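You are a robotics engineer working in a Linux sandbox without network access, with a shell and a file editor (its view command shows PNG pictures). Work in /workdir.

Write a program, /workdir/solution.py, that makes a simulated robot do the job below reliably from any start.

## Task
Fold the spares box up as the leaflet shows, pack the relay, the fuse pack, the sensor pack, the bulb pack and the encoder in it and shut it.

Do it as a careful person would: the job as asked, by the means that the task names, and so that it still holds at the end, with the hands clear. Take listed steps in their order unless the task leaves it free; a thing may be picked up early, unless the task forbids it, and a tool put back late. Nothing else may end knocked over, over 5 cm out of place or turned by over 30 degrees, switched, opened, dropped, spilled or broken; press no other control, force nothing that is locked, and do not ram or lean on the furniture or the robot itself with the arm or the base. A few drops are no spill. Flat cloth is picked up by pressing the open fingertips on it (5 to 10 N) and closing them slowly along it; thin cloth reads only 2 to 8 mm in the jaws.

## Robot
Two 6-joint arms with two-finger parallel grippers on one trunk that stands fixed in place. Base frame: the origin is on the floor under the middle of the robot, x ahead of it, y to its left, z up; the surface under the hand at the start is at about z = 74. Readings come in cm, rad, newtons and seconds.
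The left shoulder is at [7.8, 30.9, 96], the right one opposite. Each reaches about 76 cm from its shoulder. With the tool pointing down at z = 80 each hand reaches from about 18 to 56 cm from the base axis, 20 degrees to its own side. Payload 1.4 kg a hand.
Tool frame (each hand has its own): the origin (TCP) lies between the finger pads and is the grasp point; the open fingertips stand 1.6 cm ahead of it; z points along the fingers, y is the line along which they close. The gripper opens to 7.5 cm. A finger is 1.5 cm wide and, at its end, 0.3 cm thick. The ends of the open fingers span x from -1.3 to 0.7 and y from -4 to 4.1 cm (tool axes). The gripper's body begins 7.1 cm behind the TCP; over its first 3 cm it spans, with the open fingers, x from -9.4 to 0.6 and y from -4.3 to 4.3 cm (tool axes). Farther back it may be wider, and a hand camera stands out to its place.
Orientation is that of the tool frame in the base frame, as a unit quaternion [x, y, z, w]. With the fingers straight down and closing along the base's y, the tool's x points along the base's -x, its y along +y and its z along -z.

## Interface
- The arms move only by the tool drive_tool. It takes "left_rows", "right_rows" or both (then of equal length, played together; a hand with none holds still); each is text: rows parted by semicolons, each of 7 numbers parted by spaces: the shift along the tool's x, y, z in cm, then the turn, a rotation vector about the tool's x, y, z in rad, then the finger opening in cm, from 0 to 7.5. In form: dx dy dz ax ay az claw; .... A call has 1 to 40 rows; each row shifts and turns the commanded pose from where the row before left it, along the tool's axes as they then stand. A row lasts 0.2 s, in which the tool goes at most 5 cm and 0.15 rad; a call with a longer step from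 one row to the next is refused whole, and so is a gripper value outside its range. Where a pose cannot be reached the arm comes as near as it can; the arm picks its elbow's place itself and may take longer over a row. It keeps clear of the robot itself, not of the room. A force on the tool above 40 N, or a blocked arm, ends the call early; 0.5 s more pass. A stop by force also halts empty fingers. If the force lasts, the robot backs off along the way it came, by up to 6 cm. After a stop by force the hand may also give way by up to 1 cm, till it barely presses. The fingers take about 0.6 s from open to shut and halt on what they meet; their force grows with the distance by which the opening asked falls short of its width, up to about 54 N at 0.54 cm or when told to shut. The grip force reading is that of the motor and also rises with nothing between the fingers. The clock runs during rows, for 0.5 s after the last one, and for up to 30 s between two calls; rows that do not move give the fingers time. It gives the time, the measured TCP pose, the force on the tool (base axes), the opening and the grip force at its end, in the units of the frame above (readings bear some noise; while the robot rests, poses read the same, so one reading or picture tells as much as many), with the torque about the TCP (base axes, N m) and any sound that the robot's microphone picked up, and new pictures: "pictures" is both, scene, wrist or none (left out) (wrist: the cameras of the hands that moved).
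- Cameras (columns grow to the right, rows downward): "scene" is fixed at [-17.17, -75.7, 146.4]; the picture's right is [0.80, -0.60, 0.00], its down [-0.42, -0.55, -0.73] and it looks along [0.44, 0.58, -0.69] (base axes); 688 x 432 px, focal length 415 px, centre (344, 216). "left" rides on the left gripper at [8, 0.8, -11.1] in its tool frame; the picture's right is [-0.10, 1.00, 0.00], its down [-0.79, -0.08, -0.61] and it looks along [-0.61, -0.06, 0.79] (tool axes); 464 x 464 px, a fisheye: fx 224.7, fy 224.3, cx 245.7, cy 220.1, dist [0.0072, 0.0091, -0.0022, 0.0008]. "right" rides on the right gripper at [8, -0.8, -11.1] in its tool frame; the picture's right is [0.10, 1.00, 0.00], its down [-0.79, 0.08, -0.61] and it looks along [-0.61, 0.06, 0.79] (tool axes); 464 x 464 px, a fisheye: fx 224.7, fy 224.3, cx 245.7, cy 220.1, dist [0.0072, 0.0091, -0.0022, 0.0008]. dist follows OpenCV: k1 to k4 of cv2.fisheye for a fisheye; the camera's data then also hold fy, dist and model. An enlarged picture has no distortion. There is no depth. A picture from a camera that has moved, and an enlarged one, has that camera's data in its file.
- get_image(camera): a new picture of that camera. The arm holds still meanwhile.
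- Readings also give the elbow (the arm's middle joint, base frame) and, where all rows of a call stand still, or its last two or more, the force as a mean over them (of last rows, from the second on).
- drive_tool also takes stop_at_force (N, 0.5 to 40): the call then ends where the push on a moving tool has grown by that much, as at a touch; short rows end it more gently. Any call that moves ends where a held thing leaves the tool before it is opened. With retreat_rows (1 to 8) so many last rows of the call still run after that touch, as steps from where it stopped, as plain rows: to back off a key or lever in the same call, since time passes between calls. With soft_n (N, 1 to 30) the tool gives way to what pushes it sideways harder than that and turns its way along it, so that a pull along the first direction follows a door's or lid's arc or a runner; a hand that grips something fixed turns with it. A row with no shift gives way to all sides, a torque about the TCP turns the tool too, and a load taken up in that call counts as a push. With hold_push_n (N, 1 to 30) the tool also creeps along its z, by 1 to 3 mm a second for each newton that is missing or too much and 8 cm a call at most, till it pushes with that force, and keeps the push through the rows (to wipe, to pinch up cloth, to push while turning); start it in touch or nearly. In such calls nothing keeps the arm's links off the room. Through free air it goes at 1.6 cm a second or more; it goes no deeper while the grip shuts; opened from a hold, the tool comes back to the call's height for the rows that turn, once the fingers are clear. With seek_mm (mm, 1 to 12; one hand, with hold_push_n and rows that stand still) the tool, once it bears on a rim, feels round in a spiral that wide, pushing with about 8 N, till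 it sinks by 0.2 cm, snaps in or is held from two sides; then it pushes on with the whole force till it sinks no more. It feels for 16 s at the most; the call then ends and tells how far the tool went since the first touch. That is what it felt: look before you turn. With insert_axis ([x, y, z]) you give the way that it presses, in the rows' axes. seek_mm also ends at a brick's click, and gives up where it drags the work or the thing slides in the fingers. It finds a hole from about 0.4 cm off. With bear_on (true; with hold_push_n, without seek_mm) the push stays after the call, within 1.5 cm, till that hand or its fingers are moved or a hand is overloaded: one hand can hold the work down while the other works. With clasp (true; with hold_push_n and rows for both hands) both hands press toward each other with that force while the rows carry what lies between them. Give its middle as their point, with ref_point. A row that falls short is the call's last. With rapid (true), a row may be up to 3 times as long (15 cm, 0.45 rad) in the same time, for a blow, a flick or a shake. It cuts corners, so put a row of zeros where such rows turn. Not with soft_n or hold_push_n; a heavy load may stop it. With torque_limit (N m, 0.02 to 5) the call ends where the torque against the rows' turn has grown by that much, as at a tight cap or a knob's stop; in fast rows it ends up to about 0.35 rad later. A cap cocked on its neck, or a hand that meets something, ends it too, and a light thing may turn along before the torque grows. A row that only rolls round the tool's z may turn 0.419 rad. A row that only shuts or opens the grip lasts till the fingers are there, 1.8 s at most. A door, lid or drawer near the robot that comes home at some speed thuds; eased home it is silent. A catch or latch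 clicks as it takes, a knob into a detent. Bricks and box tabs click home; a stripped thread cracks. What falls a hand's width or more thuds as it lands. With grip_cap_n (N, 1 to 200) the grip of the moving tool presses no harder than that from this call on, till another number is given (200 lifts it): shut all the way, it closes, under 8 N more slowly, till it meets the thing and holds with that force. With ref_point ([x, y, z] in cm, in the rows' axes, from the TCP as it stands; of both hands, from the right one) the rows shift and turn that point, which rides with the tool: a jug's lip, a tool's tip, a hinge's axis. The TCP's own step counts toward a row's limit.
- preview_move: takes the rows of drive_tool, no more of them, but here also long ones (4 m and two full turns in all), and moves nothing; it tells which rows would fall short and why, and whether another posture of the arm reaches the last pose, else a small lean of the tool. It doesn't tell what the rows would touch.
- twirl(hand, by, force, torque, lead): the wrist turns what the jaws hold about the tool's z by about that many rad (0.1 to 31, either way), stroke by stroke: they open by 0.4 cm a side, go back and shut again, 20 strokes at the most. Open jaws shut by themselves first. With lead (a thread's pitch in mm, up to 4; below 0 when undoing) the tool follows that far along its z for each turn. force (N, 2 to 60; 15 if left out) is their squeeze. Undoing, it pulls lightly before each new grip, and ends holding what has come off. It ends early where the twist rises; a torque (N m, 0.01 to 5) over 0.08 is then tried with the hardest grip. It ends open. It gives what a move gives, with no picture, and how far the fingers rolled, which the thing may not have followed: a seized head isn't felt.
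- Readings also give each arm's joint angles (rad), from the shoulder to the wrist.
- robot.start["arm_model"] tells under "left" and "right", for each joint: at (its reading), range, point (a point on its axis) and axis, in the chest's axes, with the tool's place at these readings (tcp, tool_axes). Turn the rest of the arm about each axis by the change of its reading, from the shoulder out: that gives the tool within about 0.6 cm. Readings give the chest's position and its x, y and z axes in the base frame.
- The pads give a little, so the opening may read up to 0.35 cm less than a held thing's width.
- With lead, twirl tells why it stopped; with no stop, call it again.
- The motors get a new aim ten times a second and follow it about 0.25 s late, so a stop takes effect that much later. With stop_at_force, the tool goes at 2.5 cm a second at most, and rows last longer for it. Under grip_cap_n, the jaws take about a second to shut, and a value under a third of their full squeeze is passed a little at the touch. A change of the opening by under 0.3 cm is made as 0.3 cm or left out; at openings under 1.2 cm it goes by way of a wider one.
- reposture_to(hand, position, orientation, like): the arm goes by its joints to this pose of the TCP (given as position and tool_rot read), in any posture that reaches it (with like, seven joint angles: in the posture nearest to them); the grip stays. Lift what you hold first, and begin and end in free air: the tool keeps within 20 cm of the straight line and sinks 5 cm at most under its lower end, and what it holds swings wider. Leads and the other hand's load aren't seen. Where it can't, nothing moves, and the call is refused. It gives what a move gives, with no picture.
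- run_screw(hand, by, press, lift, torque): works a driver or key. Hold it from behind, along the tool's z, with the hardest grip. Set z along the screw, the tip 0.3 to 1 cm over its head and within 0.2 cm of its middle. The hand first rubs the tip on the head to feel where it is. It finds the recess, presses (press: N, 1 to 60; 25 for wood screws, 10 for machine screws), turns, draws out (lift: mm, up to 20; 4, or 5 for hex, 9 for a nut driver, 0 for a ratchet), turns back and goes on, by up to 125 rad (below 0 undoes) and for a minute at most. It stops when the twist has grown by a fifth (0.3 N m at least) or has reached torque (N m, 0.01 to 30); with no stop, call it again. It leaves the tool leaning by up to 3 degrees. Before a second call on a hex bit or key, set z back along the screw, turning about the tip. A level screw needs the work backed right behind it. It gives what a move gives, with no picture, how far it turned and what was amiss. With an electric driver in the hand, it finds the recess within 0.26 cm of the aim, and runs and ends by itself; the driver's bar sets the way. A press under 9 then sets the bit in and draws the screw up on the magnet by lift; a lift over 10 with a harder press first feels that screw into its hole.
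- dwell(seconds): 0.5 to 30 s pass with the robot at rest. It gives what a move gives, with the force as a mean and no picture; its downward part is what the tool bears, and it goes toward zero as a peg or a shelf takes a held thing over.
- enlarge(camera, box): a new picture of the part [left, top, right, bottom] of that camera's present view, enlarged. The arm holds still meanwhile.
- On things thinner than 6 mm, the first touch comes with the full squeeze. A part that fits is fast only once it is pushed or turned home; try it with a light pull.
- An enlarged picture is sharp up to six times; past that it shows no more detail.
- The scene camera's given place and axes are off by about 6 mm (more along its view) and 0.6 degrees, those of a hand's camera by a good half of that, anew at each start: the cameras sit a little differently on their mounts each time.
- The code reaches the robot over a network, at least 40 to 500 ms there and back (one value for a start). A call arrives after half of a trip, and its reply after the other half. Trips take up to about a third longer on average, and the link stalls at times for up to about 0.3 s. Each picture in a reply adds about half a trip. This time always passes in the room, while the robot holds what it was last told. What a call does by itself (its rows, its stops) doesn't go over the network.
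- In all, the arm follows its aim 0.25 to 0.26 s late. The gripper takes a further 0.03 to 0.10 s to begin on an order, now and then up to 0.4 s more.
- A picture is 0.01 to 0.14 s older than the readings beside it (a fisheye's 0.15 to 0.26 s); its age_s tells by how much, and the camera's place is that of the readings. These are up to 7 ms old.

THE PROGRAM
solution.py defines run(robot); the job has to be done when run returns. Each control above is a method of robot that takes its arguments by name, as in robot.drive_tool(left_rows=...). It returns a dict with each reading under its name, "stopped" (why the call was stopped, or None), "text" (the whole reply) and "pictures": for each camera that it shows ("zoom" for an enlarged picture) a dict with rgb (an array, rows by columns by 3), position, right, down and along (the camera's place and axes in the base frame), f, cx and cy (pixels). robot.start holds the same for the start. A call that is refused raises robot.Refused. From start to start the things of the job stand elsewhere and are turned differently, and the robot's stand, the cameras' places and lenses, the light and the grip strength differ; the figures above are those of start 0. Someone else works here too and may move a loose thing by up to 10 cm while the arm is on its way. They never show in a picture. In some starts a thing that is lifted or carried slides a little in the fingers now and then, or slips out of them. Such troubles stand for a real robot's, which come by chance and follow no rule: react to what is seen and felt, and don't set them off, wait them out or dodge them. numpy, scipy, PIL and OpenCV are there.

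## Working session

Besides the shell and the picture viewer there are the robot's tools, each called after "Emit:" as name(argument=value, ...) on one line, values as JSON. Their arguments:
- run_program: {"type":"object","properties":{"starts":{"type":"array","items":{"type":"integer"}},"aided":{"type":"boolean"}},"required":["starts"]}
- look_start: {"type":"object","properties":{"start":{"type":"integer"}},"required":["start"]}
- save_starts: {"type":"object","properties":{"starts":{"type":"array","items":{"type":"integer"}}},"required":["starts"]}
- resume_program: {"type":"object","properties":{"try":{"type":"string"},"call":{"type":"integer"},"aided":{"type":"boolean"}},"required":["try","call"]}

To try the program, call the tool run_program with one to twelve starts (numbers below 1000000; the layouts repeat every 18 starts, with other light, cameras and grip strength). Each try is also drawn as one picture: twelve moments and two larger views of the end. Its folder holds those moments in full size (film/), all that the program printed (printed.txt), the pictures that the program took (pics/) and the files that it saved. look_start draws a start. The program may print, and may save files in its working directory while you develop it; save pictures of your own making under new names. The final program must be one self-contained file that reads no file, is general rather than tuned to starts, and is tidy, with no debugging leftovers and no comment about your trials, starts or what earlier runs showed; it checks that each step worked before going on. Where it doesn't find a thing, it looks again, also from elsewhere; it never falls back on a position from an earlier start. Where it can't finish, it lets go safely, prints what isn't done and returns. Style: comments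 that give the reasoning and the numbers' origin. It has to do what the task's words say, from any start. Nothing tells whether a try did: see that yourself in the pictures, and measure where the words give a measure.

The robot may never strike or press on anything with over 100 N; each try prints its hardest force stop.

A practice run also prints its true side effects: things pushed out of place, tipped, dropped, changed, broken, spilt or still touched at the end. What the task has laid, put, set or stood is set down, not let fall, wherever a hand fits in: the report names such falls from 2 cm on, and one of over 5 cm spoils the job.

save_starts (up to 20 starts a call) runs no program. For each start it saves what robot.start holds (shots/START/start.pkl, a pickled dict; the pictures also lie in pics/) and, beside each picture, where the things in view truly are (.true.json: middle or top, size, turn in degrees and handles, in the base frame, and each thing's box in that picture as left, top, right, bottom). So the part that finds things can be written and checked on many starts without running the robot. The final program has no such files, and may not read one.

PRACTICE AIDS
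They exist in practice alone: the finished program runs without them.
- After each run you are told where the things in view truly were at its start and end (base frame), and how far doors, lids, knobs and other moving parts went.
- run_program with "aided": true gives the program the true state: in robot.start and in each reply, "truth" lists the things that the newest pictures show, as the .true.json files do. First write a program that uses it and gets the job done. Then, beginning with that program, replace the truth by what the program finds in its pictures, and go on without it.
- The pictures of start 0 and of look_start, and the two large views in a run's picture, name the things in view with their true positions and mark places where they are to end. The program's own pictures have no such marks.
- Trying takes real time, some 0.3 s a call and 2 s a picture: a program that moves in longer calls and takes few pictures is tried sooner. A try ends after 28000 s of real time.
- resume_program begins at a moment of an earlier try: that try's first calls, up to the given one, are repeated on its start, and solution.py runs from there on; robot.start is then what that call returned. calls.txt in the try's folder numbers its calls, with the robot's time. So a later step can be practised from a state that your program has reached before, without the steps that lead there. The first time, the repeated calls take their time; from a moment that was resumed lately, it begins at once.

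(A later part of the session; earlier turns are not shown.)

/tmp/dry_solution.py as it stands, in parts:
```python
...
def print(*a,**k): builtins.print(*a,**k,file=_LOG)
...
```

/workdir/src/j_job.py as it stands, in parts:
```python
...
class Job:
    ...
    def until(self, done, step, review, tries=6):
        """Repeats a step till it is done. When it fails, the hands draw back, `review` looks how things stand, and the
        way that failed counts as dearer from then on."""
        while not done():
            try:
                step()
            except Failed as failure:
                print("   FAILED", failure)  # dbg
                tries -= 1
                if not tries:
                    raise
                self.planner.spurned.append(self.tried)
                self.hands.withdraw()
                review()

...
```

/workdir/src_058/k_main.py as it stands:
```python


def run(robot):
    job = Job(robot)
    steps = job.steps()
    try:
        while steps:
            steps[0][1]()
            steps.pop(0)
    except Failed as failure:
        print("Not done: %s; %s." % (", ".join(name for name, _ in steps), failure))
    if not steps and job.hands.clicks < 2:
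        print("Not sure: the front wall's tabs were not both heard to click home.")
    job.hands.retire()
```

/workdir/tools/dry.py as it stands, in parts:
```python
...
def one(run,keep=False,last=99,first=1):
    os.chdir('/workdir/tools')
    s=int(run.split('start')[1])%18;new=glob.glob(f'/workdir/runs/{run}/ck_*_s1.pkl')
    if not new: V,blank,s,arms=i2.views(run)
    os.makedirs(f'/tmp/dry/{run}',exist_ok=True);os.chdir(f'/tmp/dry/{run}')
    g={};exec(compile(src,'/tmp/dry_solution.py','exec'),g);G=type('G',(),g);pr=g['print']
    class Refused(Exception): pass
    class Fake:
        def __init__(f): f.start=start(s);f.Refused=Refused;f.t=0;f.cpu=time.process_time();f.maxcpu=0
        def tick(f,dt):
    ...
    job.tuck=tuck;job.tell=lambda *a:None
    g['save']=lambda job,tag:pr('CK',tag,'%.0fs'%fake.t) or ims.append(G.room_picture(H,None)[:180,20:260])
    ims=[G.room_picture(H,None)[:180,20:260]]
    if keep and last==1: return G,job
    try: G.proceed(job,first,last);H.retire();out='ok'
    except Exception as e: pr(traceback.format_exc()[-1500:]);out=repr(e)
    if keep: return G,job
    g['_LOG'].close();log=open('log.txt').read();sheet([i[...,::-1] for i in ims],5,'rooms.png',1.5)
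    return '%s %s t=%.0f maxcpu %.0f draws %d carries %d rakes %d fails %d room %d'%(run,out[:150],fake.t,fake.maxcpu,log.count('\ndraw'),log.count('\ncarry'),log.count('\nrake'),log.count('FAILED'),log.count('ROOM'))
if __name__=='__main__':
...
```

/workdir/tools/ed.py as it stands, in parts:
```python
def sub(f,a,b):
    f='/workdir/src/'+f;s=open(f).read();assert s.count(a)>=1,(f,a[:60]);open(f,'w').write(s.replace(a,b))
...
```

```bash
cd /workdir; cat src/a_geom.py src/b_arm.py; cat dev3/hooks.py
```

```text
import itertools
import re
from collections import Counter, namedtuple

import cv2
import numpy as np
from scipy import ndimage
from scipy.optimize import least_squares
from scipy.spatial import cKDTree
from scipy.spatial.distance import cdist
from scipy.spatial.transform import Rotation

# ---------------------------------------------------------------------------------------------------- geometry
# Lengths are in cm and angles in degrees, except joint angles (rad). Poses are 4 x 4 matrices, or stacks of them.
X, Y, Z = np.eye(3)
TABLE = 74.0
HANDS = ("left", "right")
OTHER = {"left": "right", "right": "left"}


class Failed(Exception):
    """A step that can't be done, with what is amiss."""


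def first_of(results):
    return next(filter(None, results), None)


def norm(v):
    return np.linalg.norm(v, axis=-1)


def unit(v):
    return np.asarray(v, float) / norm(v)[..., None]


def cos(deg):
    return np.cos(np.radians(deg))


def sin(deg):
    return np.sin(np.radians(deg))


def atan(y, x):
    return np.degrees(np.arctan2(y, x))


def turn(axis, deg):
    k = np.cross(np.eye(3), unit(axis)[..., None, :])
    deg = np.asarray(deg, float)[..., None, None]
    return np.eye(3) + sin(deg) * k + (1 - cos(deg)) * (k @ k)


def spin(rotvec):
    return Rotation.from_rotvec(rotvec).as_matrix()


def rotvec(R):
    return Rotation.from_matrix(R).as_rotvec()


def pose(R=np.eye(3), p=np.zeros(3)):
    T = np.zeros(np.broadcast_shapes(np.shape(R)[:-2], np.shape(p)[:-1]) + (4, 4))
    T[..., :3, :3], T[..., :3, 3], T[..., 3, 3] = R, p, 1
    return T


def rotate(R, v):
    return (R[..., :3, :3] @ np.asarray(v, float)[..., None])[..., 0]


def apply(T, p):
    return rotate(T, p) + T[..., :3, 3]


def inv(T):
    R = np.swapaxes(T[..., :3, :3], -1, -2)
    return pose(R, -rotate(R, T[..., :3, 3]))


def placed(R, at, point):
    """The pose with rotation R that puts its own `point` at `at`."""
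    return pose(R, np.asarray(at, float) - rotate(R, point))


def about(point, axis, deg):
    return placed(turn(axis, deg), point, point)


def blend(A, B, t):
    t = np.asarray(t, float)[..., None]
    return pose(A[:3, :3] @ spin(t * rotvec(A[:3, :3].T @ B[:3, :3])), A[:3, 3] + t * (B[:3, 3] - A[:3, 3]))


def frame(z, x):
    """The rotation with this z axis whose x axis is as near to `x` as can be."""
    z = unit(z)
    x = unit(x - z * (x * z).sum(-1, keepdims=True))
    return np.stack([x, np.cross(z, x), z + 0 * x], -1)


def raised(T, height):
    return pose(p=height * Z) @ T


def heading(T):
    return atan(T[..., 1, 0], T[..., 0, 0])


def wrapped(deg):
    return (deg + 180) % 360 - 180


# ---------------------------------------------------------------------------------------------------- the arms
TIP = np.array([0.0, 0.0, 1.6])        # middle of the fingertips' ends, in the tool frame
OPEN = 7.5
# Balls (x, y, z, radius; tool frame) that wrap a finger, with y counted from its pad, and the rest of the hand.
FINGER = np.array([[-.3, .15, .9, .6], [-.7, .5, -.9, 1.1], [-.7, 1, -3.4, 1.3], [-3.2, 1, -3.6, 1.3],
                   [-.8, 1.2, -6, 1.5], [-4.2, 1.2, -5.8, 1.5], [-8, 1.2, -5.6, 1.5]])
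PALM = np.array([[-2, 2, -8.6, 2.7], [-2, -2, -8.6, 2.7], [-6.8, 2, -8.6, 2.7], [-6.8, -2, -8.6, 2.7],
                 [-4.4, 0, -13, 3.2], [-4.4, 0, -17, 3.4], [8.3, 1.2, -11.4, 1.9], [8.3, -1.2, -11.4, 1.9], [3.5, 0, -12.3, 1]])
TIPS = 4                               # the first four balls are the fingers' ends, which are meant to touch things


class Arm:
    """Kinematics of one arm, both as its motors read and, after calibration, as it truly stands."""
    # Upper arm, forearm, wrist link, shoulder offset, the forearm's built-in bend and the TCP as seen from the
    # wrist's cross: all as they follow from the joint axes in robot.start["arm_model"].
    UPPER, FORE, LINK, OFFSET, BEND = 26.4, 25.22, 7.4, 2.0, 0.2403
    TCP = np.array([4.4, 0.0, 16.63])
    # N m per rad of each joint's servo: a push F needs the aim to lie J'F / stiffness beyond the contact.
    STIFFNESS = np.array([80.0, 80, 80, 10, 10, 10])
    LEAD = 12.5                        # the robot takes an arm that stays some 15 cm from its aim for blocked
    # Calibration: joint offsets, sag per cm of the hand's lever, shift and turn of the arm's foot and of the camera.
    # The spreads are what the robot's description allows (2 to 6 degrees at the hand, 3 mm at the camera).
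    SPREAD = np.array([.04] * 6 + [0, 3e-4, 3e-4, 1.5e-3, 1e-3, 0] + [.3, .3, .5] + [.005] * 3 + [.35] * 3 + [.007] * 3) + 1e-9

    def __init__(self, start, hand):
        model = start["arm_model"][hand]
        s = -1.0 if hand == "left" else 1.0
        self.sign, self.zero = np.array([s, 1, 1, 1, -s, s]), np.array([0, 0, 0, 0, np.pi / 2, 0])
        self.foot = np.array([*model["point"][0][:2], model["point"][1][2] + start["chest position"][2]])
        ends = np.array([self.joints(np.array(model["range"])[:, i]) for i in (0, 1)])
        self.low, self.high = ends.min(0), ends.max(0)
        self.mount = inv(self.read_pose(self.joints(start[hand + "_joint angles"]))) @ camera_pose(start["pictures"][hand])
        self.cal = np.zeros(24)

    def joints(self, reading):
        """The six real joints of a reading, whose third entry is always 0."""
        return (np.delete(np.asarray(reading, float), 2) - self.zero) * self.sign

    def chain(self, q):
        """The tool's pose, and a point and the axis of each joint."""
        q = np.moveaxis(np.asarray(q, float), -1, 0)[..., None]
        out, side = np.cos(q[0]) * X + np.sin(q[0]) * Y, np.cos(q[0]) * Y - np.sin(q[0]) * X
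        way = lambda a: np.sin(a) * out + np.cos(a) * Z
        shoulder = self.foot + self.OFFSET * out
        elbow = shoulder + self.UPPER * way(q[1])
        wrist = elbow + self.FORE * way(q[1] + q[2] - self.BEND)
        d, e = way(q[1] + q[2] + q[3]), way(q[1] + q[2] + q[3] + np.pi / 2)
        cross = wrist + self.LINK * d
        z, y = np.cos(q[4]) * d + np.sin(q[4]) * side, np.cos(q[4]) * side - np.sin(q[4]) * d
        R = np.stack([np.cos(q[5]) * e + np.sin(q[5]) * y, np.cos(q[5]) * y - np.sin(q[5]) * e, z], -1)
        return (pose(R, cross + R @ self.TCP), np.stack([self.foot + 0 * z, shoulder, elbow, wrist, cross, cross], -2),
                np.stack([Z + 0 * z, side, side, side, -e, z], -2))

    def read_pose(self, q):
        return self.chain(q)[0]

    def levers(self, q, point):
        """How far a point of the tool moves per rad of each joint."""
        T, points, axes = self.chain(q)
        return np.cross(axes, apply(T, point)[..., None, :] - points)

    def error(self, q):
        return self.cal[:6] + self.cal[6:12] * self.levers(q, PALM[4, :3])[..., 2]

    def shift(self):
        return placed(spin(self.cal[15:18]), self.foot + self.cal[12:15], self.foot)

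    def true_pose(self, q):
        return self.shift() @ self.read_pose(q + self.error(q))

    def camera(self, q):
        return self.true_pose(q) @ self.mount @ pose(spin(self.cal[21:]), self.cal[18:21])

    def solve(self, T):
        """The readings at which the tool truly stands at T (elbow up); out of reach, the elbow bends backward."""
        T = inv(self.shift()) @ T
        x, z = T[..., :3, 0], T[..., :3, 2]
        w = apply(T, -self.TCP) - self.foot
        yaw = np.arctan2(w[..., 1:2], w[..., :1])
        out, side = np.cos(yaw) * X + np.sin(yaw) * Y, np.cos(yaw) * Y - np.sin(yaw) * X
        dot = lambda a, b: (a * b).sum(-1, keepdims=True)
        swing, pitch = np.arcsin(np.clip(dot(z, side), -1, 1)), np.arctan2(dot(z, out), z[..., 2:]) % (2 * np.pi)
        d, e = np.sin(pitch) * out + np.cos(pitch) * Z, np.cos(pitch) * out - np.sin(pitch) * Z
        roll = np.arctan2(dot(x, np.cos(swing) * side - np.sin(swing) * d), dot(x, e))
        k = w - self.LINK * d - self.OFFSET * out
        c = (dot(k, k) - self.UPPER ** 2 - self.FORE ** 2) / (2 * self.UPPER * self.FORE)
        bend = np.where(c < 1, np.arccos(np.clip(c, -1, 1)), 1 - c)
        lift = np.arctan2(dot(k, out), k[..., 2:]) - np.arctan2(self.FORE * np.sin(bend), self.UPPER + self.FORE * np.cos(bend))
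        q = np.concatenate([yaw, lift, bend + self.BEND, pitch - lift - bend - self.BEND, swing, roll], -1)
        return q - self.error(q)

    def room(self, q):
        """Degrees left to the nearest joint stop; an elbow within 15 degrees of straight counts as at its stop."""
        return np.degrees(np.minimum(np.minimum(q - self.low, self.high - q).min(-1), q[..., 2] - self.BEND - .26))

    def give(self, q, force, point):
        """What to add to the aim so that this point of the tool pushes with this force, or as hard as LEAD allows."""
        levers = self.levers(q, point)
        lead = (levers * np.asarray(force)[..., None, :]).sum(-1) / 100 / self.STIFFNESS
        return lead / np.maximum(norm((levers * lead[..., None]).sum(-2)) / self.LEAD, 1)[..., None]

    def softness(self, q):
        """How far the aim lies from the fingertips for each newton that they push down with."""
        levers = self.levers(q, TIP)
        return norm((levers * levers[..., 2:] / 100 / self.STIFFNESS[:, None]).sum(-2))

    def balls(self, q, opening):
        """Centres and radii of balls that wrap the hand and the arm."""
        T, p, axes = self.chain(q + self.error(q))
        hand = np.vstack([np.stack([FINGER, FINGER * [1, -1, 1, 1]], 1).reshape(-1, 4), PALM])
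        apart = np.r_[np.tile([.5, -.5], len(FINGER)), np.zeros(len(PALM))][:, None] * Y
        local = hand[:, :3] + np.asarray(opening, float)[..., None, None] * apart
        shoulder, elbow, wrist, cross = (p[..., i, :] for i in range(1, 5))
        # The motor of the fifth joint stands out 6 cm along that joint's axis.
        arm = [cross + 6.3 * axes[..., 4, :], .4 * cross + .6 * wrist + 3.5 * axes[..., 4, :]]
        arm += [wrist + t * (elbow - wrist) for t in (0, .25, .5, .75, 1)] + [elbow + t * (shoulder - elbow) for t in (.3, .6)]
        centres = np.concatenate([apply(T[..., None, :, :], local), np.stack(arm, -2)], -2)
        return apply(self.shift(), centres), np.r_[hand[:, 3], 3.7, 3.2, 4, 4, 4, 4, 5, 4, 4]



# ======================================================================== development hooks
import pickle, glob, os, time, traceback, builtins
np.set_printoptions(precision=2, suppress=True, linewidth=220)
_LOG=open('log.txt','w',buffering=1)
def print(*a,**k): builtins.print(*a,**k,file=_LOG)
SHORT={'front wall':'front','wall top':'top','inner wall':'inner','back wall':'back','lid flap':'flap','left lid wing':'left wing','right lid wing':'right wing'}
ABBR=lambda n:n.replace('right ','R').replace('left ','L').replace('front ear','fe').replace('back ear','be')
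class Spy:
    """counts the calls, keeps the truth"""
    def __init__(s, robot):
        s.ff=None; s._r=robot; s.start=robot.start; s.Refused=robot.Refused; s.n=0; s.truth={}; s.fresh={}; s.t=0; s.lastpic=-1; s.note(robot.start)
    def note(s, r):
        s.t=r.get('time_s',s.t)
        if r.get('pictures'): s.lastpic=s.n
        if r.get('truth'):
            s.fresh={t['name']:t for t in r['truth']}; s.truth.update(s.fresh)
        for l in r.get('text','').split('\n'):
            if l and not re.match(r'(left_|right_|(left|right) joints allow|stops so far|time_s|chest|picture|truth|stopped)',l): print('   [%d] %s'%(s.n,l[:170]))
        if r.get('stopped'): print('   [%d] STOP %s'%(s.n,r['stopped'][:170]),s.ff,r.get('left_force'),r.get('right_force'))
        s.ff=(r.get('left_force'),r.get('right_force'))
    def __getattr__(s, k):
        f=getattr(s._r,k)
        def g(**kw):
            r=f(**kw); s.n+=1; s.note(r); return r
        return g
    def angles(s, fresh=True):
        return {SHORT.get(n[11:],n[11:]):t['now'] for n,t in (s.fresh if fresh else s.truth).items() if n.startswith('spares box ') and 'now' in t}
    def base(s):
        t=s.truth.get('spares box'); return t and (*t['centre'],t['yaw'],t['tilt'])
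    def item(s, item):
        t=s.truth.get(item.name)
        return 'at %s %.0f true %s'%(item.T[:2,3].round(1),heading(item.T),t and (*t['centre'],t['yaw'],t.get('tilt'),'' if item.name in s.fresh else 'old'))
    def say(s, tag=''):
        print('  T[%d %.0fs] %s'%(s.n,s.t,tag), s.base(), ' '.join('%s=%.0f'%(ABBR(n),a) for n,a in s.angles().items() if abs(a)>.7))
def plain(o):
    if isinstance(o,(Hands,Arm,Room,Box,Job,Item,Planner)): return ('#obj',type(o).__name__,plain({k:v for k,v in o.__dict__.items() if not(k=='robot' or k=='hands' and isinstance(o,Planner))}))
    if isinstance(o,View): return None
    if isinstance(o,Counter): return o
    if isinstance(o,dict): return {k:plain(v) for k,v in o.items() if k not in('pictures','truth')}
    if isinstance(o,list): return [plain(v) for v in o]
    return o
def save(job, tag):
    H=job.hands;spy=H.robot
    pickle.dump((spy.n,spy.t,tag,H.now['left_joint angles'],H.now['right_joint angles'],spy.truth,plain(job)),open('ck_%d_%s.pkl'%(spy.n,tag),'wb'))
    print('CK',spy.n,tag,'%.0fs'%spy.t)
def build(o):
    if isinstance(o,tuple) and len(o)==3 and isinstance(o[0],str) and o[0]=='#obj':
        x=object.__new__(globals()[o[1]]); x.__dict__.update(build(o[2])); return x
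    if isinstance(o,Counter): return o
    if isinstance(o,dict): return {k:build(v) for k,v in o.items()}
    if isinstance(o,list): return [build(v) for v in o]
    return o
def revive(c,spy):
    job=build(c[6]);job.hands.robot=spy;job.planner.hands=job.hands;job.tried=(None,)
    return job
def restore(spy):
    st=spy.start; best=None
    for f in sorted(glob.glob('/workdir/runs/*/ck_*_s[0-9].pkl'),reverse=True)[:900]:
        c=pickle.load(open(f,'rb'))
        d=abs(c[1]-st['time_s'])*.01+norm(np.array(c[3])-st['left_joint angles'])+norm(np.array(c[4])-st['right_joint angles'])
        if best is None or d<best[0]: best=(d,f,c)
    d,f,c=best; print('restored',f,'%.3f'%d)
    job=revive(c,spy);job.hands.now.update(st); spy.n=c[0]; spy.truth={**c[5],**spy.truth}
    return job,int(c[2][1:])
def room_picture(H,name):
    r=H.room;im=np.zeros(GRID.shape,np.uint8);im[r.inland>0]=(160,90,60);im[r.things]=(0,200,0);im[r.to_tall==0]=(255,255,255)
    for P,col in ((H.box.cloud(),(0,200,255)),(H.litter(),(0,0,255))):
        c=np.clip(np.round((P[:,:2]-CORNER)/CELL).astype(int),0,[219,319]);im[c[:,0],c[:,1]]=col
    if name: cv2.imwrite(name,im[::-1,::-1])
    return im[::-1,::-1]
def _tell(s,way,tag):
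    H=s.hands;h=way.hand;spy=H.robot;op=H.opening(h)
    M=inv(s.box.base@way.frame)@H.pose(h)
    print('     %s: in'%tag,apply(M,way.finger(op,-1)),'out',apply(M,way.finger(op,1)),'tilt %.1f op %.2f g%.0f'%(atan(M[0,2],-M[2,2]),op,H.now[h+'_gripper_force']),'F',np.round(H.now[h+'_force']).astype(int))
    if way.name=='back' and spy.start.get('truth'):
        H.call('get_image',camera='scene');spy.say()
Job.tell=_tell
_look=Job.look
def look(s,h,ranges={},slack=1.5,rival=None,sure=True):
    before=s.box;spy=s.hands.robot;t0=time.process_time()
    ok=_look(s,h,ranges,slack,rival,sure);H=s.hands;b=s.box;t=spy.angles(False)
    pickle.dump(dict(pic=dict(H.now['pictures'][h]),T=H.arm[h].camera(H.joints(h)),base=before.base,angles=before.angles,ranges=ranges,slack=slack,rival=rival,truth=t,fresh=spy.angles(),tbase=spy.base(),after=(b.base,b.angles),
        balls=[H.arm[k].balls(H.joints(k),H.opening(k)) for k in HANDS],h=h),open('look_%03d.pkl'%spy.n,'wb'))
    D=inv(before.base)@b.base
    print('  look[%d %.0fs]'%(spy.n,spy.t),h[0],'ok' if ok else 'BAD','d',D[:3,3],'%.1f'%heading(D),'at',b.base[:2,3].round(1),'%.0f'%heading(b.base),'true',spy.base(),' '.join('%s=%.0f/%s'%(ABBR(n),b[n],'%.0f'%t[n]+('' if n in spy.angles() else '?') if n in t else '?') for n in NAMES if abs(b[n])>1 or abs(t.get(n,0))>1),'cpu%.1f'%(time.process_time()-t0))
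    return ok
Job.look=look
def begin(robot):
    spy=Spy(robot)
    if robot.start['time_s']>0: return restore(spy)
    return Job(spy),0
def proceed(job,first,last=99):
    for k,(name,step) in list(enumerate(job.steps()))[first:last]:
        print('=====',name);t0=time.process_time()
        step()
        if k==0:
            room_picture(job.hands,'room.png')
            for i in job.hands.loose: print('  ',i.name,job.hands.robot.item(i))
        save(job,'s%d'%(k+1));print('   cpu %.0f'%(time.process_time()-t0))
Item.stuck=False
LAST=99
def run(robot):
    job,k=begin(robot)
    try:
        proceed(job,k,LAST);print('ALL DONE');builtins.print('ALL DONE',job.hands.clicks)
    except Exception as e: print(traceback.format_exc()[-1500:]);builtins.print('FAILED',repr(e))
    try: job.hands.retire()
    except Exception as e: print(traceback.format_exc()[-1500:])
    print('END %.0fs'%job.hands.robot.t)
```

```bash
cd /workdir; cat src/d_see.py src/e_room.py
```

```text
# ---------------------------------------------------------------------------------------------------- pictures
def camera_pose(picture):
    u, _, v = np.linalg.svd(np.column_stack([picture["right"], picture["down"], picture["along"]]))
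    return pose(u @ v, picture["position"])


def sample(image, px):
    px = np.asarray(px, np.float32)
    rows = px.reshape(-1, px.shape[-2], 2)
    return cv2.remap(image, rows[..., 0], rows[..., 1], cv2.INTER_LINEAR).reshape(px.shape[:-1] + image.shape[2:])


def filled(shape, polygons):
    mask = np.zeros(shape, np.float32)
    for corners in polygons:
        cv2.fillPoly(mask, [np.clip(corners * 8, -4e4, 4e4).round().astype(np.int32)], 1, shift=3)
    return mask


def warmth(rgb):
    """About +0.10 on card, -0.14 on the blue table and 0 on grey; the 60 keeps grain in the dark from counting."""
    return (rgb[..., 0] - rgb[..., 2]) / (rgb.sum(-1) + 60)


class View:
    """A picture with its camera, and with what its colours say about card and table."""

    def __init__(self, picture, T, centres, radii):
        """`centres` and `radii` are the balls that wrap the robot's arms."""
        self.T = T
        self.focal = np.array([picture["f"], picture.get("fy", picture["f"])])
        self.centre = np.array([picture["cx"], picture["cy"]]) - .5
        self.lens = [*picture["dist"][::-1], 1] if picture.get("model") == "fisheye" else None
        rgb = cv2.GaussianBlur(np.asarray(picture["rgb"], np.float32), (0, 0), .7)
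        table = warmth(rgb) < -.1
        if table.sum() > 1000:                       # the table's blue serves as the white balance
            rgb *= np.float32([78, 104, 133]) / np.median(rgb[table], 0)
        self.rgb, self.warm, self.light = rgb, warmth(rgb), rgb.mean(-1)
        self.green = (rgb[..., 1] - (rgb[..., 0] + rgb[..., 2]) / 2) / (rgb.sum(-1) + 60)
        arms = np.zeros(self.light.shape, np.uint8)
        for centre, px, radius in zip(apply(inv(T), centres), self.pixel(centres), radii):
            if centre[2] > 0 and norm(centre) > radius + 1:
                size = np.arcsin(min(radius / norm(centre), .9)) if self.lens else radius / centre[2]
                cv2.circle(arms, tuple(px.astype(int)), int(self.focal[0] * size), 1, -1)
        # Grey is floor or leaflet, unless an arm may be there; then it says nothing, like the fisheye's black corners.
        self.blind = (arms > 0) & (abs(self.warm) < .06) | (self.light < 8)
        card = np.clip((self.warm - .03) / .03, 0, 1) * (self.warm < .22) * (self.light < 225)
        blue = np.clip((-self.warm - .05) / .04, 0, 1)
        self.evidence = (card - np.maximum(blue, .6 * (self.warm < .02)) * ~self.blind).astype(np.float32)
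        # A cut edge shows its flutes as a dark line on the card.
        closed = cv2.morphologyEx(self.light, cv2.MORPH_CLOSE, np.ones((9, 9), np.uint8))
        amid = cv2.blur(card.astype(np.float32), (11, 11))
        self.line = cv2.GaussianBlur(np.clip(1 - self.light / (closed + 1), 0, .5) * (amid > .7), (0, 0), 1.3)
        # At a panel's edge the colour steps by some 5 % a pixel; on bare card it changes by 1 %.
        slope = norm(np.stack([*np.gradient(np.log(self.light + 10)), *np.gradient(3 * self.warm)], -1))
        free = cv2.dilate(self.blind.astype(np.uint8), np.ones((5, 5))) == 0
        self.step = cv2.GaussianBlur((np.minimum(slope, .08) - .025) * (amid > .25) * free, (0, 0), 1.5)

    def pixel(self, points, T=None):
        d = apply(inv(self.T if T is None else T), points)
        if self.lens is None:
            return self.centre + self.focal * d[..., :2] / np.maximum(d[..., 2:], 1e-2)
        r = norm(d[..., :2])[..., None] + 1e-9
        angle = np.arctan2(r, d[..., 2:])
        return self.centre + self.focal * d[..., :2] / r * angle * np.polyval(self.lens, angle ** 2)

    def ray(self, px):
        m = (np.asarray(px, float) - self.centre) / self.focal
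        depth = np.ones_like(m[..., :1])
        if self.lens is not None:
            angle = r = norm(m)[..., None] + 1e-9
            for _ in range(5):
                angle = r / np.polyval(self.lens, angle ** 2)
            m, depth = m / r * np.sin(angle), np.cos(angle)
        return rotate(self.T, unit(np.concatenate([m, depth], -1)))

    def at_height(self, rays, z):
        return self.T[:3, 3] + rays * (z - self.T[2, 3]) / np.minimum(rays[..., 2:], -1e-3)

    def edges(self, box):
        """The box's rim points that are not hidden by it: their numbers, flat places, normals in the picture and
        lengths in pixels, whether they have the background behind them, and whether they show a raised cut edge."""
        T = box.panels()[RIM_PANEL]
        p, out, up = apply(T, RIM), rotate(T, RIM_NORMAL), T[:, :3, 2]
        eye = self.T[:3, 3]
        px = self.pixel(p)
        along = self.pixel(p + .05 * np.cross(up, out)) - px
        n = unit(np.c_[along[:, 1], -along[:, 0]] + 1e-9)
        n *= np.sign(((self.pixel(p + .05 * out) - px) * n).sum(1) + 1e-9)[:, None]
        # Of the card's two faces, the one that reaches farther out in the picture makes the outline.
        face = np.sign(((self.pixel(p + .05 * up) - px) * n).sum(1)) * CARD / 2
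        outer = self.pixel(p + face[:, None] * up)
        far = box.hit(eye, unit(p - eye))
        far[RIM_PANEL, np.arange(len(p))] = np.inf
        shown = np.flatnonzero(far.min(0) > norm(p - eye) - .5)
        clear = np.all([np.isinf(box.hit(eye, self.ray(outer + k * n), .1)).all(0) for k in (3.5, 7)], 0)
        line = ~clear & RIM_CUT & ((unit(eye - p) * out).sum(1) > .25) & (apply(inv(box.base), p)[:, 2] > 1)
        flat = RIM + (face * ~line)[:, None] * Z
        return shown, flat[shown], n[shown], norm(along)[shown] * .6 / .05, clear[shown], line[shown]

    def agreement(self, box, inner=False):
        """Card-coloured pixels inside the box's outline less the table-coloured ones; with `inner`, also the steps
        of light along its cut edges, a full one weighing as much as a band of card 9 pixels wide."""
        px = self.pixel(apply(box.panels()[RIM_PANEL], RIM))
        mask = filled(self.light.shape, [px[RIM_PANEL == k] for k in range(len(NAMES))])
        score = cv2.sumElems(self.evidence * mask)[0]
        if inner:
            index, _, _, length, _, _ = self.edges(box)
            score += 150 * (sample(self.step, px[index]) * length)[RIM_CUT[index]].sum()
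        return score

    def match(self, box, reach):
        """For each expected edge point, the pixel of the likeliest real edge within `reach` pixels across it."""
        index, flat, n, _, clear, line = self.edges(box)
        px = self.pixel(apply(box.panels()[RIM_PANEL[index]], flat))
        keep = (clear | line) & (sample(self.light, px) > 8)
        index, flat, n, line, px = index[keep], flat[keep], n[keep], line[keep], px[keep]
        if len(index) < 10:
            return index[:0], flat[:0], n[:0], n[:0], 0
        steps = np.arange(-reach - 3, reach + 3.01, .5)
        path = px[:, None] + steps[:, None] * n[:, None]
        warm, evidence, dark = sample(self.warm, path), sample(self.evidence, path), sample(self.line, path)
        border = (warm[:, 4:-8] - warm[:, 8:-4]) * (evidence[:, :-12] > .3) * (evidence[:, 12:] < -.3)
        strength = np.where(line[:, None], dark[:, 6:-6] - .04, border) * np.exp(-.3 * (steps[6:-6] / reach) ** 2)
        best = strength.argmax(1)
        rows, mid = np.arange(len(best)), np.clip(best, 1, strength.shape[1] - 2)
        before, peak, after = (strength[rows, mid + k] for k in (-1, 0, 1))
        offset = steps[6:-6][best] + .5 * np.clip(.5 * (before - after) / np.minimum(before - 2 * peak + after, -1e-6), -.5, .5)
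        found = (peak > .04) & (best == mid)
        # An outline point counts as refuted where the picture shows only card, or only table, on both sides of it.
        inner, outer = evidence[:, len(steps) // 2 - 6], evidence[:, len(steps) // 2 + 6]
        refuted = ~line & ~found & ((inner < -.5) | (outer > .5))
        return index[found], flat[found], n[found], (px + offset[:, None] * n)[found], refuted.sum()


def shifted(view, box, slack, unknown):
    """The box moved by up to `slack` cm, and by 4 degrees for each of them, to where its outline has card inside it
    and table outside. Panels that swing with the `unknown` creases are left out."""
    known = ~CARRIES[[NAMES.index(n) for n in unknown]].any(0)
    steps = np.array(list(itertools.product(np.linspace(-1, 1, 11), repeat=3)))
    while slack > .6:
        index, flat, n, _, clear, _ = view.edges(box)
        use = clear & known[RIM_PANEL[index]]
        if use.sum() < 20:
            break
        p = apply(box.panels()[RIM_PANEL[index]], flat)[use][::2]
        across = unit(view.ray(view.pixel(p) + n[use][::2]) - view.ray(view.pixel(p))) * max(slack / 5, .3)
        moves = placed(turn(Z, 4 * slack * steps[:, 2]), box.base[:3, 3] + slack * steps * [1, 1, 0], box.base[:3, 3])
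        inner, outer = (sample(view.evidence, view.pixel(apply(moves[:, None], p + s * across))) for s in (-1, 1))
        # Of places that fit alike, the nearest is taken.
        score = (np.minimum(inner, -outer) + .3 * (inner - outer)).sum(1) - 2 * norm(steps) ** 2
        box, slack = Box(moves[score.argmax()] @ box.base, box.angles), slack / 3
    return box


def swung(view, box, ranges, step):
    """The box with each of the creases, in turn, at the angle in its range that fits best, or at the nearest of those
    that fit alike. A key of `ranges` may name several creases, parted by commas, that bend alike."""
    for names, (low, high) in ranges.items():
        tries = [box.bent(dict.fromkeys(names.split(","), a)) for a in np.linspace(low, high, int((high - low) / step) + 2)]
        box = max(tries, key=lambda b: view.agreement(b, True) - .4 * abs(b[names] - box[names]))
    return box


def decided(view, box, ranges):
    """Whether each of these creases fits clearly better as it is than at any angle that is 25 degrees or more away.
    One that is hidden or seen edge-on fits alike at many; 60 is what a strip of card 8 pixels square counts for."""
    others = [box.bent(dict.fromkeys(names.split(","), a)) for names, ends in ranges.items()
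              for a in np.linspace(*ends, 14) if abs(a * len(names.split(",")) - box[names]) > 25]
    return view.agreement(box, True) > 60 + max((view.agreement(other, True) for other in others), default=-np.inf)


def search(view, box, slack, ranges):
    """Coarse fit of the box's place and of the angles in `ranges`."""
    box = shifted(view, box, slack, [n for names in ranges for n in names.split(",")])
    if len(ranges) == 2:                   # two creases may hide each other's error, so all their pairs are tried
        grids = [[dict.fromkeys(names.split(","), a) for a in np.linspace(*ends, 9)] for names, ends in ranges.items()]
        box = max((box.bent({**a, **b}) for a, b in itertools.product(*grids)), key=view.agreement)
    box = swung(view, box, ranges, 4)
    for step in (.4, .2):
        for _ in range(8):
            best = max([box] + [box.moved(*(s * step * e * [1, 1, 3])) for e in np.eye(3) for s in (1, -1)], key=view.agreement)
            if best is box:
                break
            box = best
    return swung(view, box, ranges, 3)


def refine(view, box, lift, spread, reaches=(10, 6, 4, 3)):
    """Fine fit to the edges. `lift` (cm) and `spread` (degrees, for each crease) say how far the box may seem to be
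    off the table and its creases off their known angles. Returns the box, the edge points that agree with it and
    the number that don't."""
    known = box.angles
    weight = 1 / np.r_[5, 5, lift, lift * 2, lift * 2, 15, spread[1:]] ** 2
    for reach in reaches:
        index, flat, n, seen, refuted = view.match(box, reach)
        if len(index) < 15:
            return box, None, refuted
        for _ in range(3):
            T = box.panels()
            p = apply(T[RIM_PANEL[index]], flat)
            miss = ((view.pixel(p) - seen) * n).sum(1)
            slope = np.stack([((view.pixel(p + .01 * e) - seen) * n).sum(1) - miss for e in np.eye(3)], 1) / .01
            axes = np.vstack([np.eye(3), rotate(T, AXIS)[1:]])
            pivots = np.vstack([np.tile(T[0, :3, 3], (3, 1)), apply(T, PIVOT)[1:]])
            swings = (np.cross(axes, p[:, None] - pivots) * slope[:, None]).sum(-1) * np.radians(1)
            J = np.c_[slope, swings * np.vstack([np.ones((3, len(p))), CARRIES[1:, RIM_PANEL[index]]]).T]
            # Neighbouring points share their errors, so each counts as good to 2 pixels only.
            w = .25 / (1 + (3 * miss / reach) ** 2) ** 2
            off = np.r_[0, 0, T[0, 2, 3] - TABLE - CARD / 2, np.degrees([-T[0, 1, 2], T[0, 0, 2]]), 0, (box.angles - known)[1:]]
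            x = -np.linalg.solve(J.T @ (J * w[:, None]) + np.diag(weight), J.T @ (w * miss) + weight * off)
            box = Box(pose(spin(np.radians(x[3:6])) @ T[0, :3, :3], T[0, :3, 3] + x[:3]), box.angles + np.r_[0, x[6:]])
    good = abs(miss) < 1.5
    return box, (index[good], flat[good], n[good], seen[good]), refuted + (~good).sum()


# The table is mapped in cells of 0.5 cm, over all that the arms can reach.
CELL, CORNER = 0.5, np.array([-10.0, -90.0])
GRID = np.stack([*np.meshgrid(*(c + CELL * np.arange(n) for c, n in zip(CORNER, (220, 320))), indexing="ij"),
                 np.full((220, 320), TABLE)], -1)


def lookup(field, points):
    cell = np.clip(np.round((points[..., :2] - CORNER) / CELL).astype(int), 0, np.array(field.shape) - 1)
    return field[cell[..., 0], cell[..., 1]]


def find_blank(views):
    """The flat blank: where its shape covers the most card and the least table, tried every cm and 4 degrees."""
    seen = sum(sample(v.evidence, v.pixel(GRID[::2, ::2])) for v in views).astype(np.float32)
    best = -np.inf
    for yaw in range(0, 360, 4):
        shape = filled((73, 73), [(corners @ turn(Z, yaw)[:2, :2].T + 36)[:, ::-1] for corners in OUTLINE])
        # Card just outside the outline speaks against a place, too.
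        score = cv2.filter2D(seen, -1, 2 * shape - cv2.dilate(shape, np.ones((5, 5))), borderType=cv2.BORDER_CONSTANT)
        cell = np.unravel_index(score.argmax(), score.shape)
        if score[cell] > best:
            best, box = score[cell], Box(pose(turn(Z, yaw), GRID[::2, ::2][cell] + CARD / 2 * Z))
    return box, best


# ---------------------------------------------------------------------------------------------------- the items
# Length, width and height, measured on pictures. The encoder is round.
SIZES = {"relay": (3.6, 2.8, 2.2), "fuse pack": (5.5, 3, 1.8), "sensor pack": (6.6, 3, 2.2), "bulb pack": (4.8, 3.4, 2),
         "encoder": (3.8, 3.8, 2.4)}


class Item:
    """A thing to pack; T is the pose of the middle of its foot."""

    def __init__(self, name, T=None):
        self.name, self.T, self.size = name, T, np.array(SIZES[name])
        self.stuck = False             # whether the hands have failed to get it out of the way, so that plans must go round it
        grid = np.array(list(itertools.product(np.linspace(-1, 1, 7), np.linspace(-1, 1, 5), (0, 1, 2))))
        if name == "encoder":
            grid[:, :2] /= np.maximum(norm(grid[:, :2]), 1)[:, None]
        self.points = grid * self.size / 2

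    def cloud(self):
        return apply(self.T, self.points)


def likeness(view, name, box, others):
    """Where the picture has this item's own colour, and how much each pixel speaks for the item (1) or for the table
    or card round it (-1). The packs have white labels; the encoder is dark grey, with glare and white print, so it
    is not looked for where the `others` (the other items' points) are."""
    warm, green = view.warm, view.green
    # Light from the card dulls the blue of a pack in the box, but there it can't be taken for the table's blue.
    covered = lambda clouds: filled(warm.shape, [cv2.convexHull(view.pixel(cloud).astype(np.float32)) for cloud in clouds]) > 0
    boxed = covered([apply(box.base, list(itertools.product(np.linspace(-9, 9, 5), np.linspace(-7.4, 7.4, 5), (0, 2.4))))])
    colours = {"relay": (warm > .2) & (green > -.09), "fuse pack": (warm > .1) & (green < -.07),
               "sensor pack": warm < np.where(boxed, -.07, -.26), "bulb pack": green > .06}
    coloured = np.any(list(colours.values()), 0)
    # Shadows leave some half of the light round them. Where two colours meet, a thin band may look like table or card.
    level = view.light / (cv2.medianBlur(np.clip(view.light, 1, 255).astype(np.uint8), 61))
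    ground = sum(cv2.morphologyEx(np.uint8(mask & ~coloured & (level > .48)), cv2.MORPH_OPEN, np.ones((4, 4)))
                 for mask in (warm < -.08, warm > .045)) > 0
    shown = ~view.blind & ~(covered(others if name == "encoder" else []) & ~ground)
    own = colours.get(name, ~ground & ~coloured) & shown
    return own, (np.where(ground, -1, own | ~coloured & (name != "relay")) * shown).astype(np.float32)


def spot(view, name, box, others, wanted):
    """The places, among those that `wanted` allows, where the picture shows the item, with how well: up to 2 if the
    item's outline is full of it and has only table or card round it."""
    own, fits = likeness(view, name, box, others)
    item, cell, half = Item(name), .12, 70
    count, _, stats, middles = cv2.connectedComponentsWithStats(cv2.morphologyEx(own.astype(np.uint8), cv2.MORPH_CLOSE, np.ones((5, 5))))
    patch = np.stack([*np.meshgrid(*[cell * np.arange(-half, half + 1)] * 2), np.zeros((2 * half + 1,) * 2)], -1)
    found = []
    for k in range(1, count):
        ray = view.ray(middles[k])
        seed = view.at_height(ray, TABLE + item.size[2] / 2) - item.size[2] / 2 * Z
        scale = view.focal[0] / norm(seed - view.T[:3, 3])
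        share = stats[k, cv2.CC_STAT_AREA] / scale ** 2 / item.size[:2].prod()
        if ray[2] > -.35 or scale < 3 or not (.4 if name in ("relay", "encoder") else .06) < share < 2.2 or not wanted(seed):
            continue
        # The picture and the item's outline are both cast on the table, where a shift is all that is left to find.
        middle = view.at_height(ray, TABLE)
        px, best = view.pixel(middle + patch), (-np.inf,)
        seen = sample(fits, px)
        for yaws in ([0],) if name == "encoder" else (np.arange(0, 180, 12), np.arange(-8, 9, 2)):
            for yaw in yaws + (best[1] if len(best) > 1 else 0) * np.ones(1):
                cast = view.at_height(unit(apply(pose(turn(Z, yaw), seed), item.points) - view.T[:3, 3]), TABLE)
                shape = filled((101, 101), [cv2.convexHull(((cast - middle)[:, :2] / cell + 50).astype(np.float32))])
                ring = cv2.dilate(shape, np.ones((11, 11))) - shape
                score = cv2.matchTemplate(seen, shape / shape.sum() - ring / ring.sum(), cv2.TM_CCORR)
                _, top, _, (x, y) = cv2.minMaxLoc(score)
                if top > best[0]:
                    best = (top, yaw, x, y, shape)
        quality, yaw, x, y, shape = best
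        tint = (sample(own.astype(np.float32), px)[y:y + 101, x:x + 101] * shape).sum() / shape.sum()
        if quality > 1 and tint > (.45 if name in ("relay", "encoder") else .08):
            found.append((quality, scale, pose(turn(Z, yaw), seed + cell * np.array([x + 50 - half, y + 50 - half, 0]))))
    return found


def find_item(views, name, box, others, wanted, least):
    """The place that most pictures agree on, as the nearest of them shows it; None if none fits better than `least`."""
    found = [f for view in views for f in spot(view, name, box, others, wanted) if f[0] > least]
    if not found:
        return None
    places = np.array([T[:3, 3] for _, _, T in found])
    near = cdist(places, places) < 2.5
    group = near[(near @ [quality + .1 - least for quality, _, _ in found]).argmax()]
    return max(itertools.compress(found, group), key=lambda f: f[1] * (f[0] - 1))[2]


# ---------------------------------------------------------------------------------------------------- the room
def to_platform(points):
    """Distance to the plate that carries the arms (up to x = 15.5, z from 78 to 88.5), less the 1 cm that the robot
    itself keeps from it."""
    return np.hypot(np.maximum(points[..., 0] - 15.5, 0), np.maximum(abs(points[..., 2] - 83.25) - 5.25, 0)) - 1


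class Room:
    """What stands on the table and has to stay. Only a cell that has shown the table's blue, or lay under the blank or
    an item, counts as free."""

    def __init__(self, views, blank, items=()):
        blue, white, seen = (np.zeros(GRID.shape[:2]) for _ in range(3))
        for v in views:
            px = v.pixel(GRID)
            # Far off, a pixel covers more than a cell, and small errors of the camera's angle count for much.
            valid = (sample(np.float32(~v.blind), px) > .9) & (norm(GRID - v.T[:3, 3]) < (65 if v.lens else 200))
            # The table's warmth is -0.15, or down to -0.09 in glare. Dark metal mirrors it, and gets to -0.10.
            warm, light = sample(v.warm, px), sample(v.light, px)
            blue += valid * (warm < np.interp(light, [30, 70, 85, 105], [-.08, -.105, -.11, -.08])) * (warm > -.24) * (abs(sample(v.green, px)) < .04) * (1 if v.lens else .6)
            white += valid * (abs(warm) < .05) * (light > 140)
            seen += valid
        under = np.max([_inside(k, apply(inv(blank.base), GRID)) for k in range(len(NAMES))], 0) > -.7
        bare = ndimage.binary_opening(blue > np.clip(.3 * seen, np.minimum(1.5, .5 * seen), None), np.ones((3, 3)))
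        patch, _ = ndimage.label(bare | under)
        bare &= patch == lookup(patch, blank.base[:3, 3])
        top = filled(bare.shape, [cv2.boxPoints(cv2.minAreaRect(np.argwhere(bare)[:, ::-1]))])
        self.inland = CELL * (ndimage.distance_transform_edt(top) - ndimage.distance_transform_edt(1 - top))
        for item in items:                 # seen aslant, an item hides some 2 cm of table behind it
            under |= cKDTree(item.cloud()).query(GRID, distance_upper_bound=3)[0] < 2.2
        self.things = ndimage.binary_opening((self.inland > 1.5) & ~bare & ~under, np.ones((3, 3)))
        # The leaflets are the only tall things: white from most sides, and far wider than any label.
        tall = ndimage.binary_opening(self.things & (white > .4 * seen), np.ones((7, 7)))
        tall = ndimage.binary_dilation(tall, iterations=16, mask=self.things)
        doubt = self.things | ndimage.binary_opening((blue < 2.5) & ~under, np.ones((3, 3)))
        self.to_things, self.to_tall, self.to_doubt = (CELL * ndimage.distance_transform_edt(~mask) for mask in (self.things, tall, doubt))

    def gap(self, points):
        """Distance from points to the robot's own platform or the nearest thing on the table. All but the leaflets
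        are taken to be 5 cm high, as the memory modules in their tray are. The leaflets lean back by some 19 degrees."""
        height = points[..., 2] - TABLE
        return np.min([to_platform(points), lookup(self.to_tall, points - .25 * height[..., None] * X),
                       np.hypot(lookup(self.to_things, points), np.maximum(height - 5, 0))], 0)
```

```bash
cd /workdir/tools; export OMP_NUM_THREADS=1 OPENBLAS_NUM_THREADS=1; cat > /tmp/e4.py <<'EOF'
import sys; sys.path.insert(0,'/workdir/tools')
from ed import *
J='j_job.py'
sub(J,'''                print("   FAILED", failure)  # dbg
                tries -= 1
                if not tries:
                    raise
''','''                tries -= 1
                if not tries:
                    raise
                print("Trying again, since %s." % failure)
''')
sub('k_main.py','    except Failed as failure:','    except Exception as failure:           # whatever the trouble is, the hands must still let go')
EOF
python3 /tmp/e4.py; sed -i "s/log.count('FAILED')/log.count('Trying again')/" dry.py dry2.py; PYTHONPATH=.:$PYTHONPATH timeout 400 python3 dry2.py 054_start24 054_start30; grep -E "^\('(Fold|Roll|Hoist)|Trying" /tmp/dry/054_start24/log.txt | cut -c1-150
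```

```text
054_start24 ok t=1234 maxcpu 16 draws 5 carries 6 rakes 0 fails 0 room 0
054_start30 ok t=1223 maxcpu 9 draws 6 carries 5 rakes 0 fails 0 room 0
('Fold', 'right side', 5, 28, 'right', 1, 0) None cost 3.0
('Fold', 'right side', 5, 28, 'right', 1, 0) None cost 2.2
('Fold', 'left side', 5, 49, 'right', -1, 0) None cost 1.6
('Fold', 'left side', 5, 42, 'right', -1, 0) None cost 1.4
('Fold', 'top', 1, 33, 'left', 1, -15) None cost 2.7
('Hoist', 2, 'left', 1, 0) ('Hold', 'left side', 'right', 3, -1, 24, 18.0, 2.2, np.int64(0), 11) cost 2.4
('Roll', -2, -50, 'left', 1, -30) ('Hold', 'left side', 'right', 3, -1, 36, 18.0, 2.2, np.int64(0), 11) cost 4.1
('Roll', -2, -50, 'left', 1, -30) ('Hold', 'left side', 'right', 3, -1, 36, 18.0, 2.2, np.int64(0), 11) cost 3.9
('Fold', 'flap', -5, 49, 'right', -1, 0) None cost 1.5
('Fold', 'flap', -5, 42, 'right', -1, 0) None cost 0.9
('Fold', 'right wing', 1.5, 28, 'right', -1, 0) None cost 2.9
('Fold', 'right wing', 0.0, 28, 'right', -1, 0) None cost 1.9
('Fold', 'right wing', -3.0, 28, 'right', -1, 0) None cost 2.0
('Fold', 'left wing', 1.5, 28, 'right', 1, 0) None cost 4.4
('Fold', 'left wing', 0.0, 28, 'right', 1, 15) None cost 3.5
('Fold', 'left wing', 0.0, 28, 'right', 1, 15) None cost 3.4
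```

```bash
cd /workdir; grep -h "^END" runs/05[347]_*/log.txt | tr '\n' ' '; echo; for r in runs/05[3478]_*; do echo -n "$(basename $r): "; awk '/===== raising the front/,/===== folding the lid/' $r/log.txt | grep -A3 -E "^\('Fold', 'top'" >/dev/null; awk '/===== raising the front/,/===== folding the lid/' $r/log.txt | awk '/^\(.Fold., .top/{printf "T%s ", $4; f=1} /bent:/{if(f){for(i=1;i<=NF;i++) if($i=="tilt") printf "[%s] ", $(i+1); g=1}} /look\[/{if(g){for(i=1;i<=NF;i++) if($i~/^(top|inner)=/) printf "%s ", $i; g=0; f=0; printf "| "}} END{print ""}'; done
```

```text
END 1865s END 1825s END 1742s END 1955s END 1758s END 2019s END 2508s END 1714s END 738s END 1910s END 1550s END 1876s END 1625s END 1969s END 1736s END 1582s END 1520s END 1766s END 1918s END 439s END 1449s END 1620s END 1789s END 1418s END 2084s END 1643s END 1757s END 1200s END 1933s END 1867s END 1354s END 1490s END 1086s END 1956s END 1951s END 1807s 
053_start0: T49, [45.2] top=12/10 inner=4/-0 | T49, [46.3] top=15/19 inner=10/1 | 
053_start10: T49, [47.6] top=10/12 inner=3/-1 | T49, [47.2] top=15/19 inner=7/-0 | T49, [43.6] top=22/27 inner=11/4 | 
053_start11: T49, [47.5] top=15/21 inner=13/3 | 
053_start13: T49, [48.5] top=13/16 inner=9/4 | T49, 
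053_start14: T49, [46.2] top=17/20 inner=10/2 | 
053_start15: T49, [49.6] top=24/17 inner=25/29 | 
053_start2: T49, [46.6] top=9/9 inner=5/-1 | T49, [48.6] top=21/26 inner=16/4 | 
053_start23: T49, [45.4] top=8/12 inner=6/0 | T49, [47.0] top=16/20 inner=8/1 | 
053_start4: 
053_start7: T42, [41.1] top=14/18 inner=8/2 | T42, [40.6] top=23/29 inner=13/4 | 
053_start8: T42, [40.6] top=15/18 inner=7/2 | T42, [39.7] top=20/22 inner=10/6 | 
053_start9: T42, [42.3] top=8/13 inner=5/-0 | T42, [42.7] top=10/15 inner=7/0 | T42, [41.3] top=20/27 inner=13/3 | 
054_start19: T49, [47.0] top=12/15 inner=7/0 | T49, [46.0] top=15/24 inner=13/2 | 
054_start21: T49, [47.4] top=10/15 inner=8/0 | T49, [48.7] top=15/20 inner=14/5 | 
054_start22: T49, [46.2] top=8/14 inner=8/-0 | T49, [47.3] top=16/26 inner=19/5 | 
054_start24: T49, [49.9] top=18/12 inner=25/28 | 
054_start25: T49, [45.2] top=13/19 inner=10/2 | 
054_start28: T42, [39.9] top=10/16 inner=7/-1 | T42, [39.2] top=14/20 inner=6/-1 | T42, [40.9] top=16/24 inner=10/-0 | 
054_start30: T42, [39.8] top=10/15 inner=7/1 | T42, [40.0] top=18/26 inner=12/3 | 
054_start33: 
054_start34: T49, [48.0] top=18/23 inner=12/4 | 
054_start35: T49, [48.6] top=18/19 inner=8/2 | 
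054_start41: T42, [38.6] top=13/16 inner=7/2 | T42, [40.7] top=18/22 inner=11/4 | 
054_start45: T49, [47.4] top=18/23 inner=11/3 | 
057_start20: T42, [38.6] top=1/1 inner=2/1 | T42, [37.3] top=2/1 inner=2/1 | T49, [47.6] top=16/19 inner=7/-0 | T49, [43.0] top=18/25 inner=10/0 | 
057_start26: T42, [42.0] top=8/12 inner=6/0 | T42, [43.3] top=14/21 inner=10/2 | 
057_start29: T49, [48.3] top=16/21 inner=12/4 | 
057_start31: T49, [49.3] top=17/22 inner=10/2 | T42, [26.1] top=21/28 inner=14/4 | T42, [27.0] top=28/35 inner=16/5 | 
057_start32: T49, [48.4] top=22/8 inner=18/30 | 
057_start36: T42, [38.1] top=7/8 inner=3/0 | T49, [45.1] top=9/12 inner=8/1 | T49, [43.3] top=21/30 inner=18/4 | 
057_start40: T49, [50.0] top=11/16 inner=9/0 | T49, [41.1] top=16/22 inner=13/1 | T42, [38.5] top=19/30 inner=20/5 | T42, [35.9] top=36/69 inner=38/6 | 
057_start42: T42, [41.9] top=12/16 inner=8/2 | T42, [42.6] top=15/19 inner=10/3 | 
057_start48: T49, [48.4] top=15/22 inner=13/1 | T42, [26.3] top=20/28 inner=12/2 | T42, [22.9] top=40/57 inner=24/3 | 
057_start51: T49, [48.6] top=14/15 inner=9/4 | T49, [41.8] top=24/30 inner=17/8 | 
057_start59: T42, [39.7] top=12/16 inner=7/2 | T42, [40.7] top=19/26 inner=13/4 | T42, [22.4] top=36/53 inner=26/6 | 
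057_start63: T49, [47.6] top=17/21 inner=10/3 | 
058_start13: T49, [48.7] top=15/9 inner=28/31 | 
058_start15: T49, [44.6] top=4/5 inner=1/-1 | T49, [42.0] top=5/8 inner=4/-1 | T42, [41.7] top=11/22 inner=14/1 | 
058_start24: T42, [40.6] top=13/15 inner=7/3 | T42, [41.7] top=18/22 inner=9/4 | 
058_start31: T49, [46.9] top=15/20 inner=10/1 | T49, [35.7] top=24/33 inner=17/4 | 
058_start32: T49, [45.1] top=18/21 inner=7/1 | 
058_start40: T42, [41.0] top=9/13 inner=6/0 | T42, [42.5] top=13/20 inner=11/1 | T42, [38.6] top=17/28 inner=18/2 | T42, [34.8] top=45/63 inner=27/3 | 
058_start48: T49, [48.0] top=18/21 inner=11/4 | T42, [26.6] top=35/44 inner=22/9 | 
058_start63: T42, [38.9] top=13/16 inner=7/2 | T42, [40.5] top=20/25 inner=11/4 | 
```

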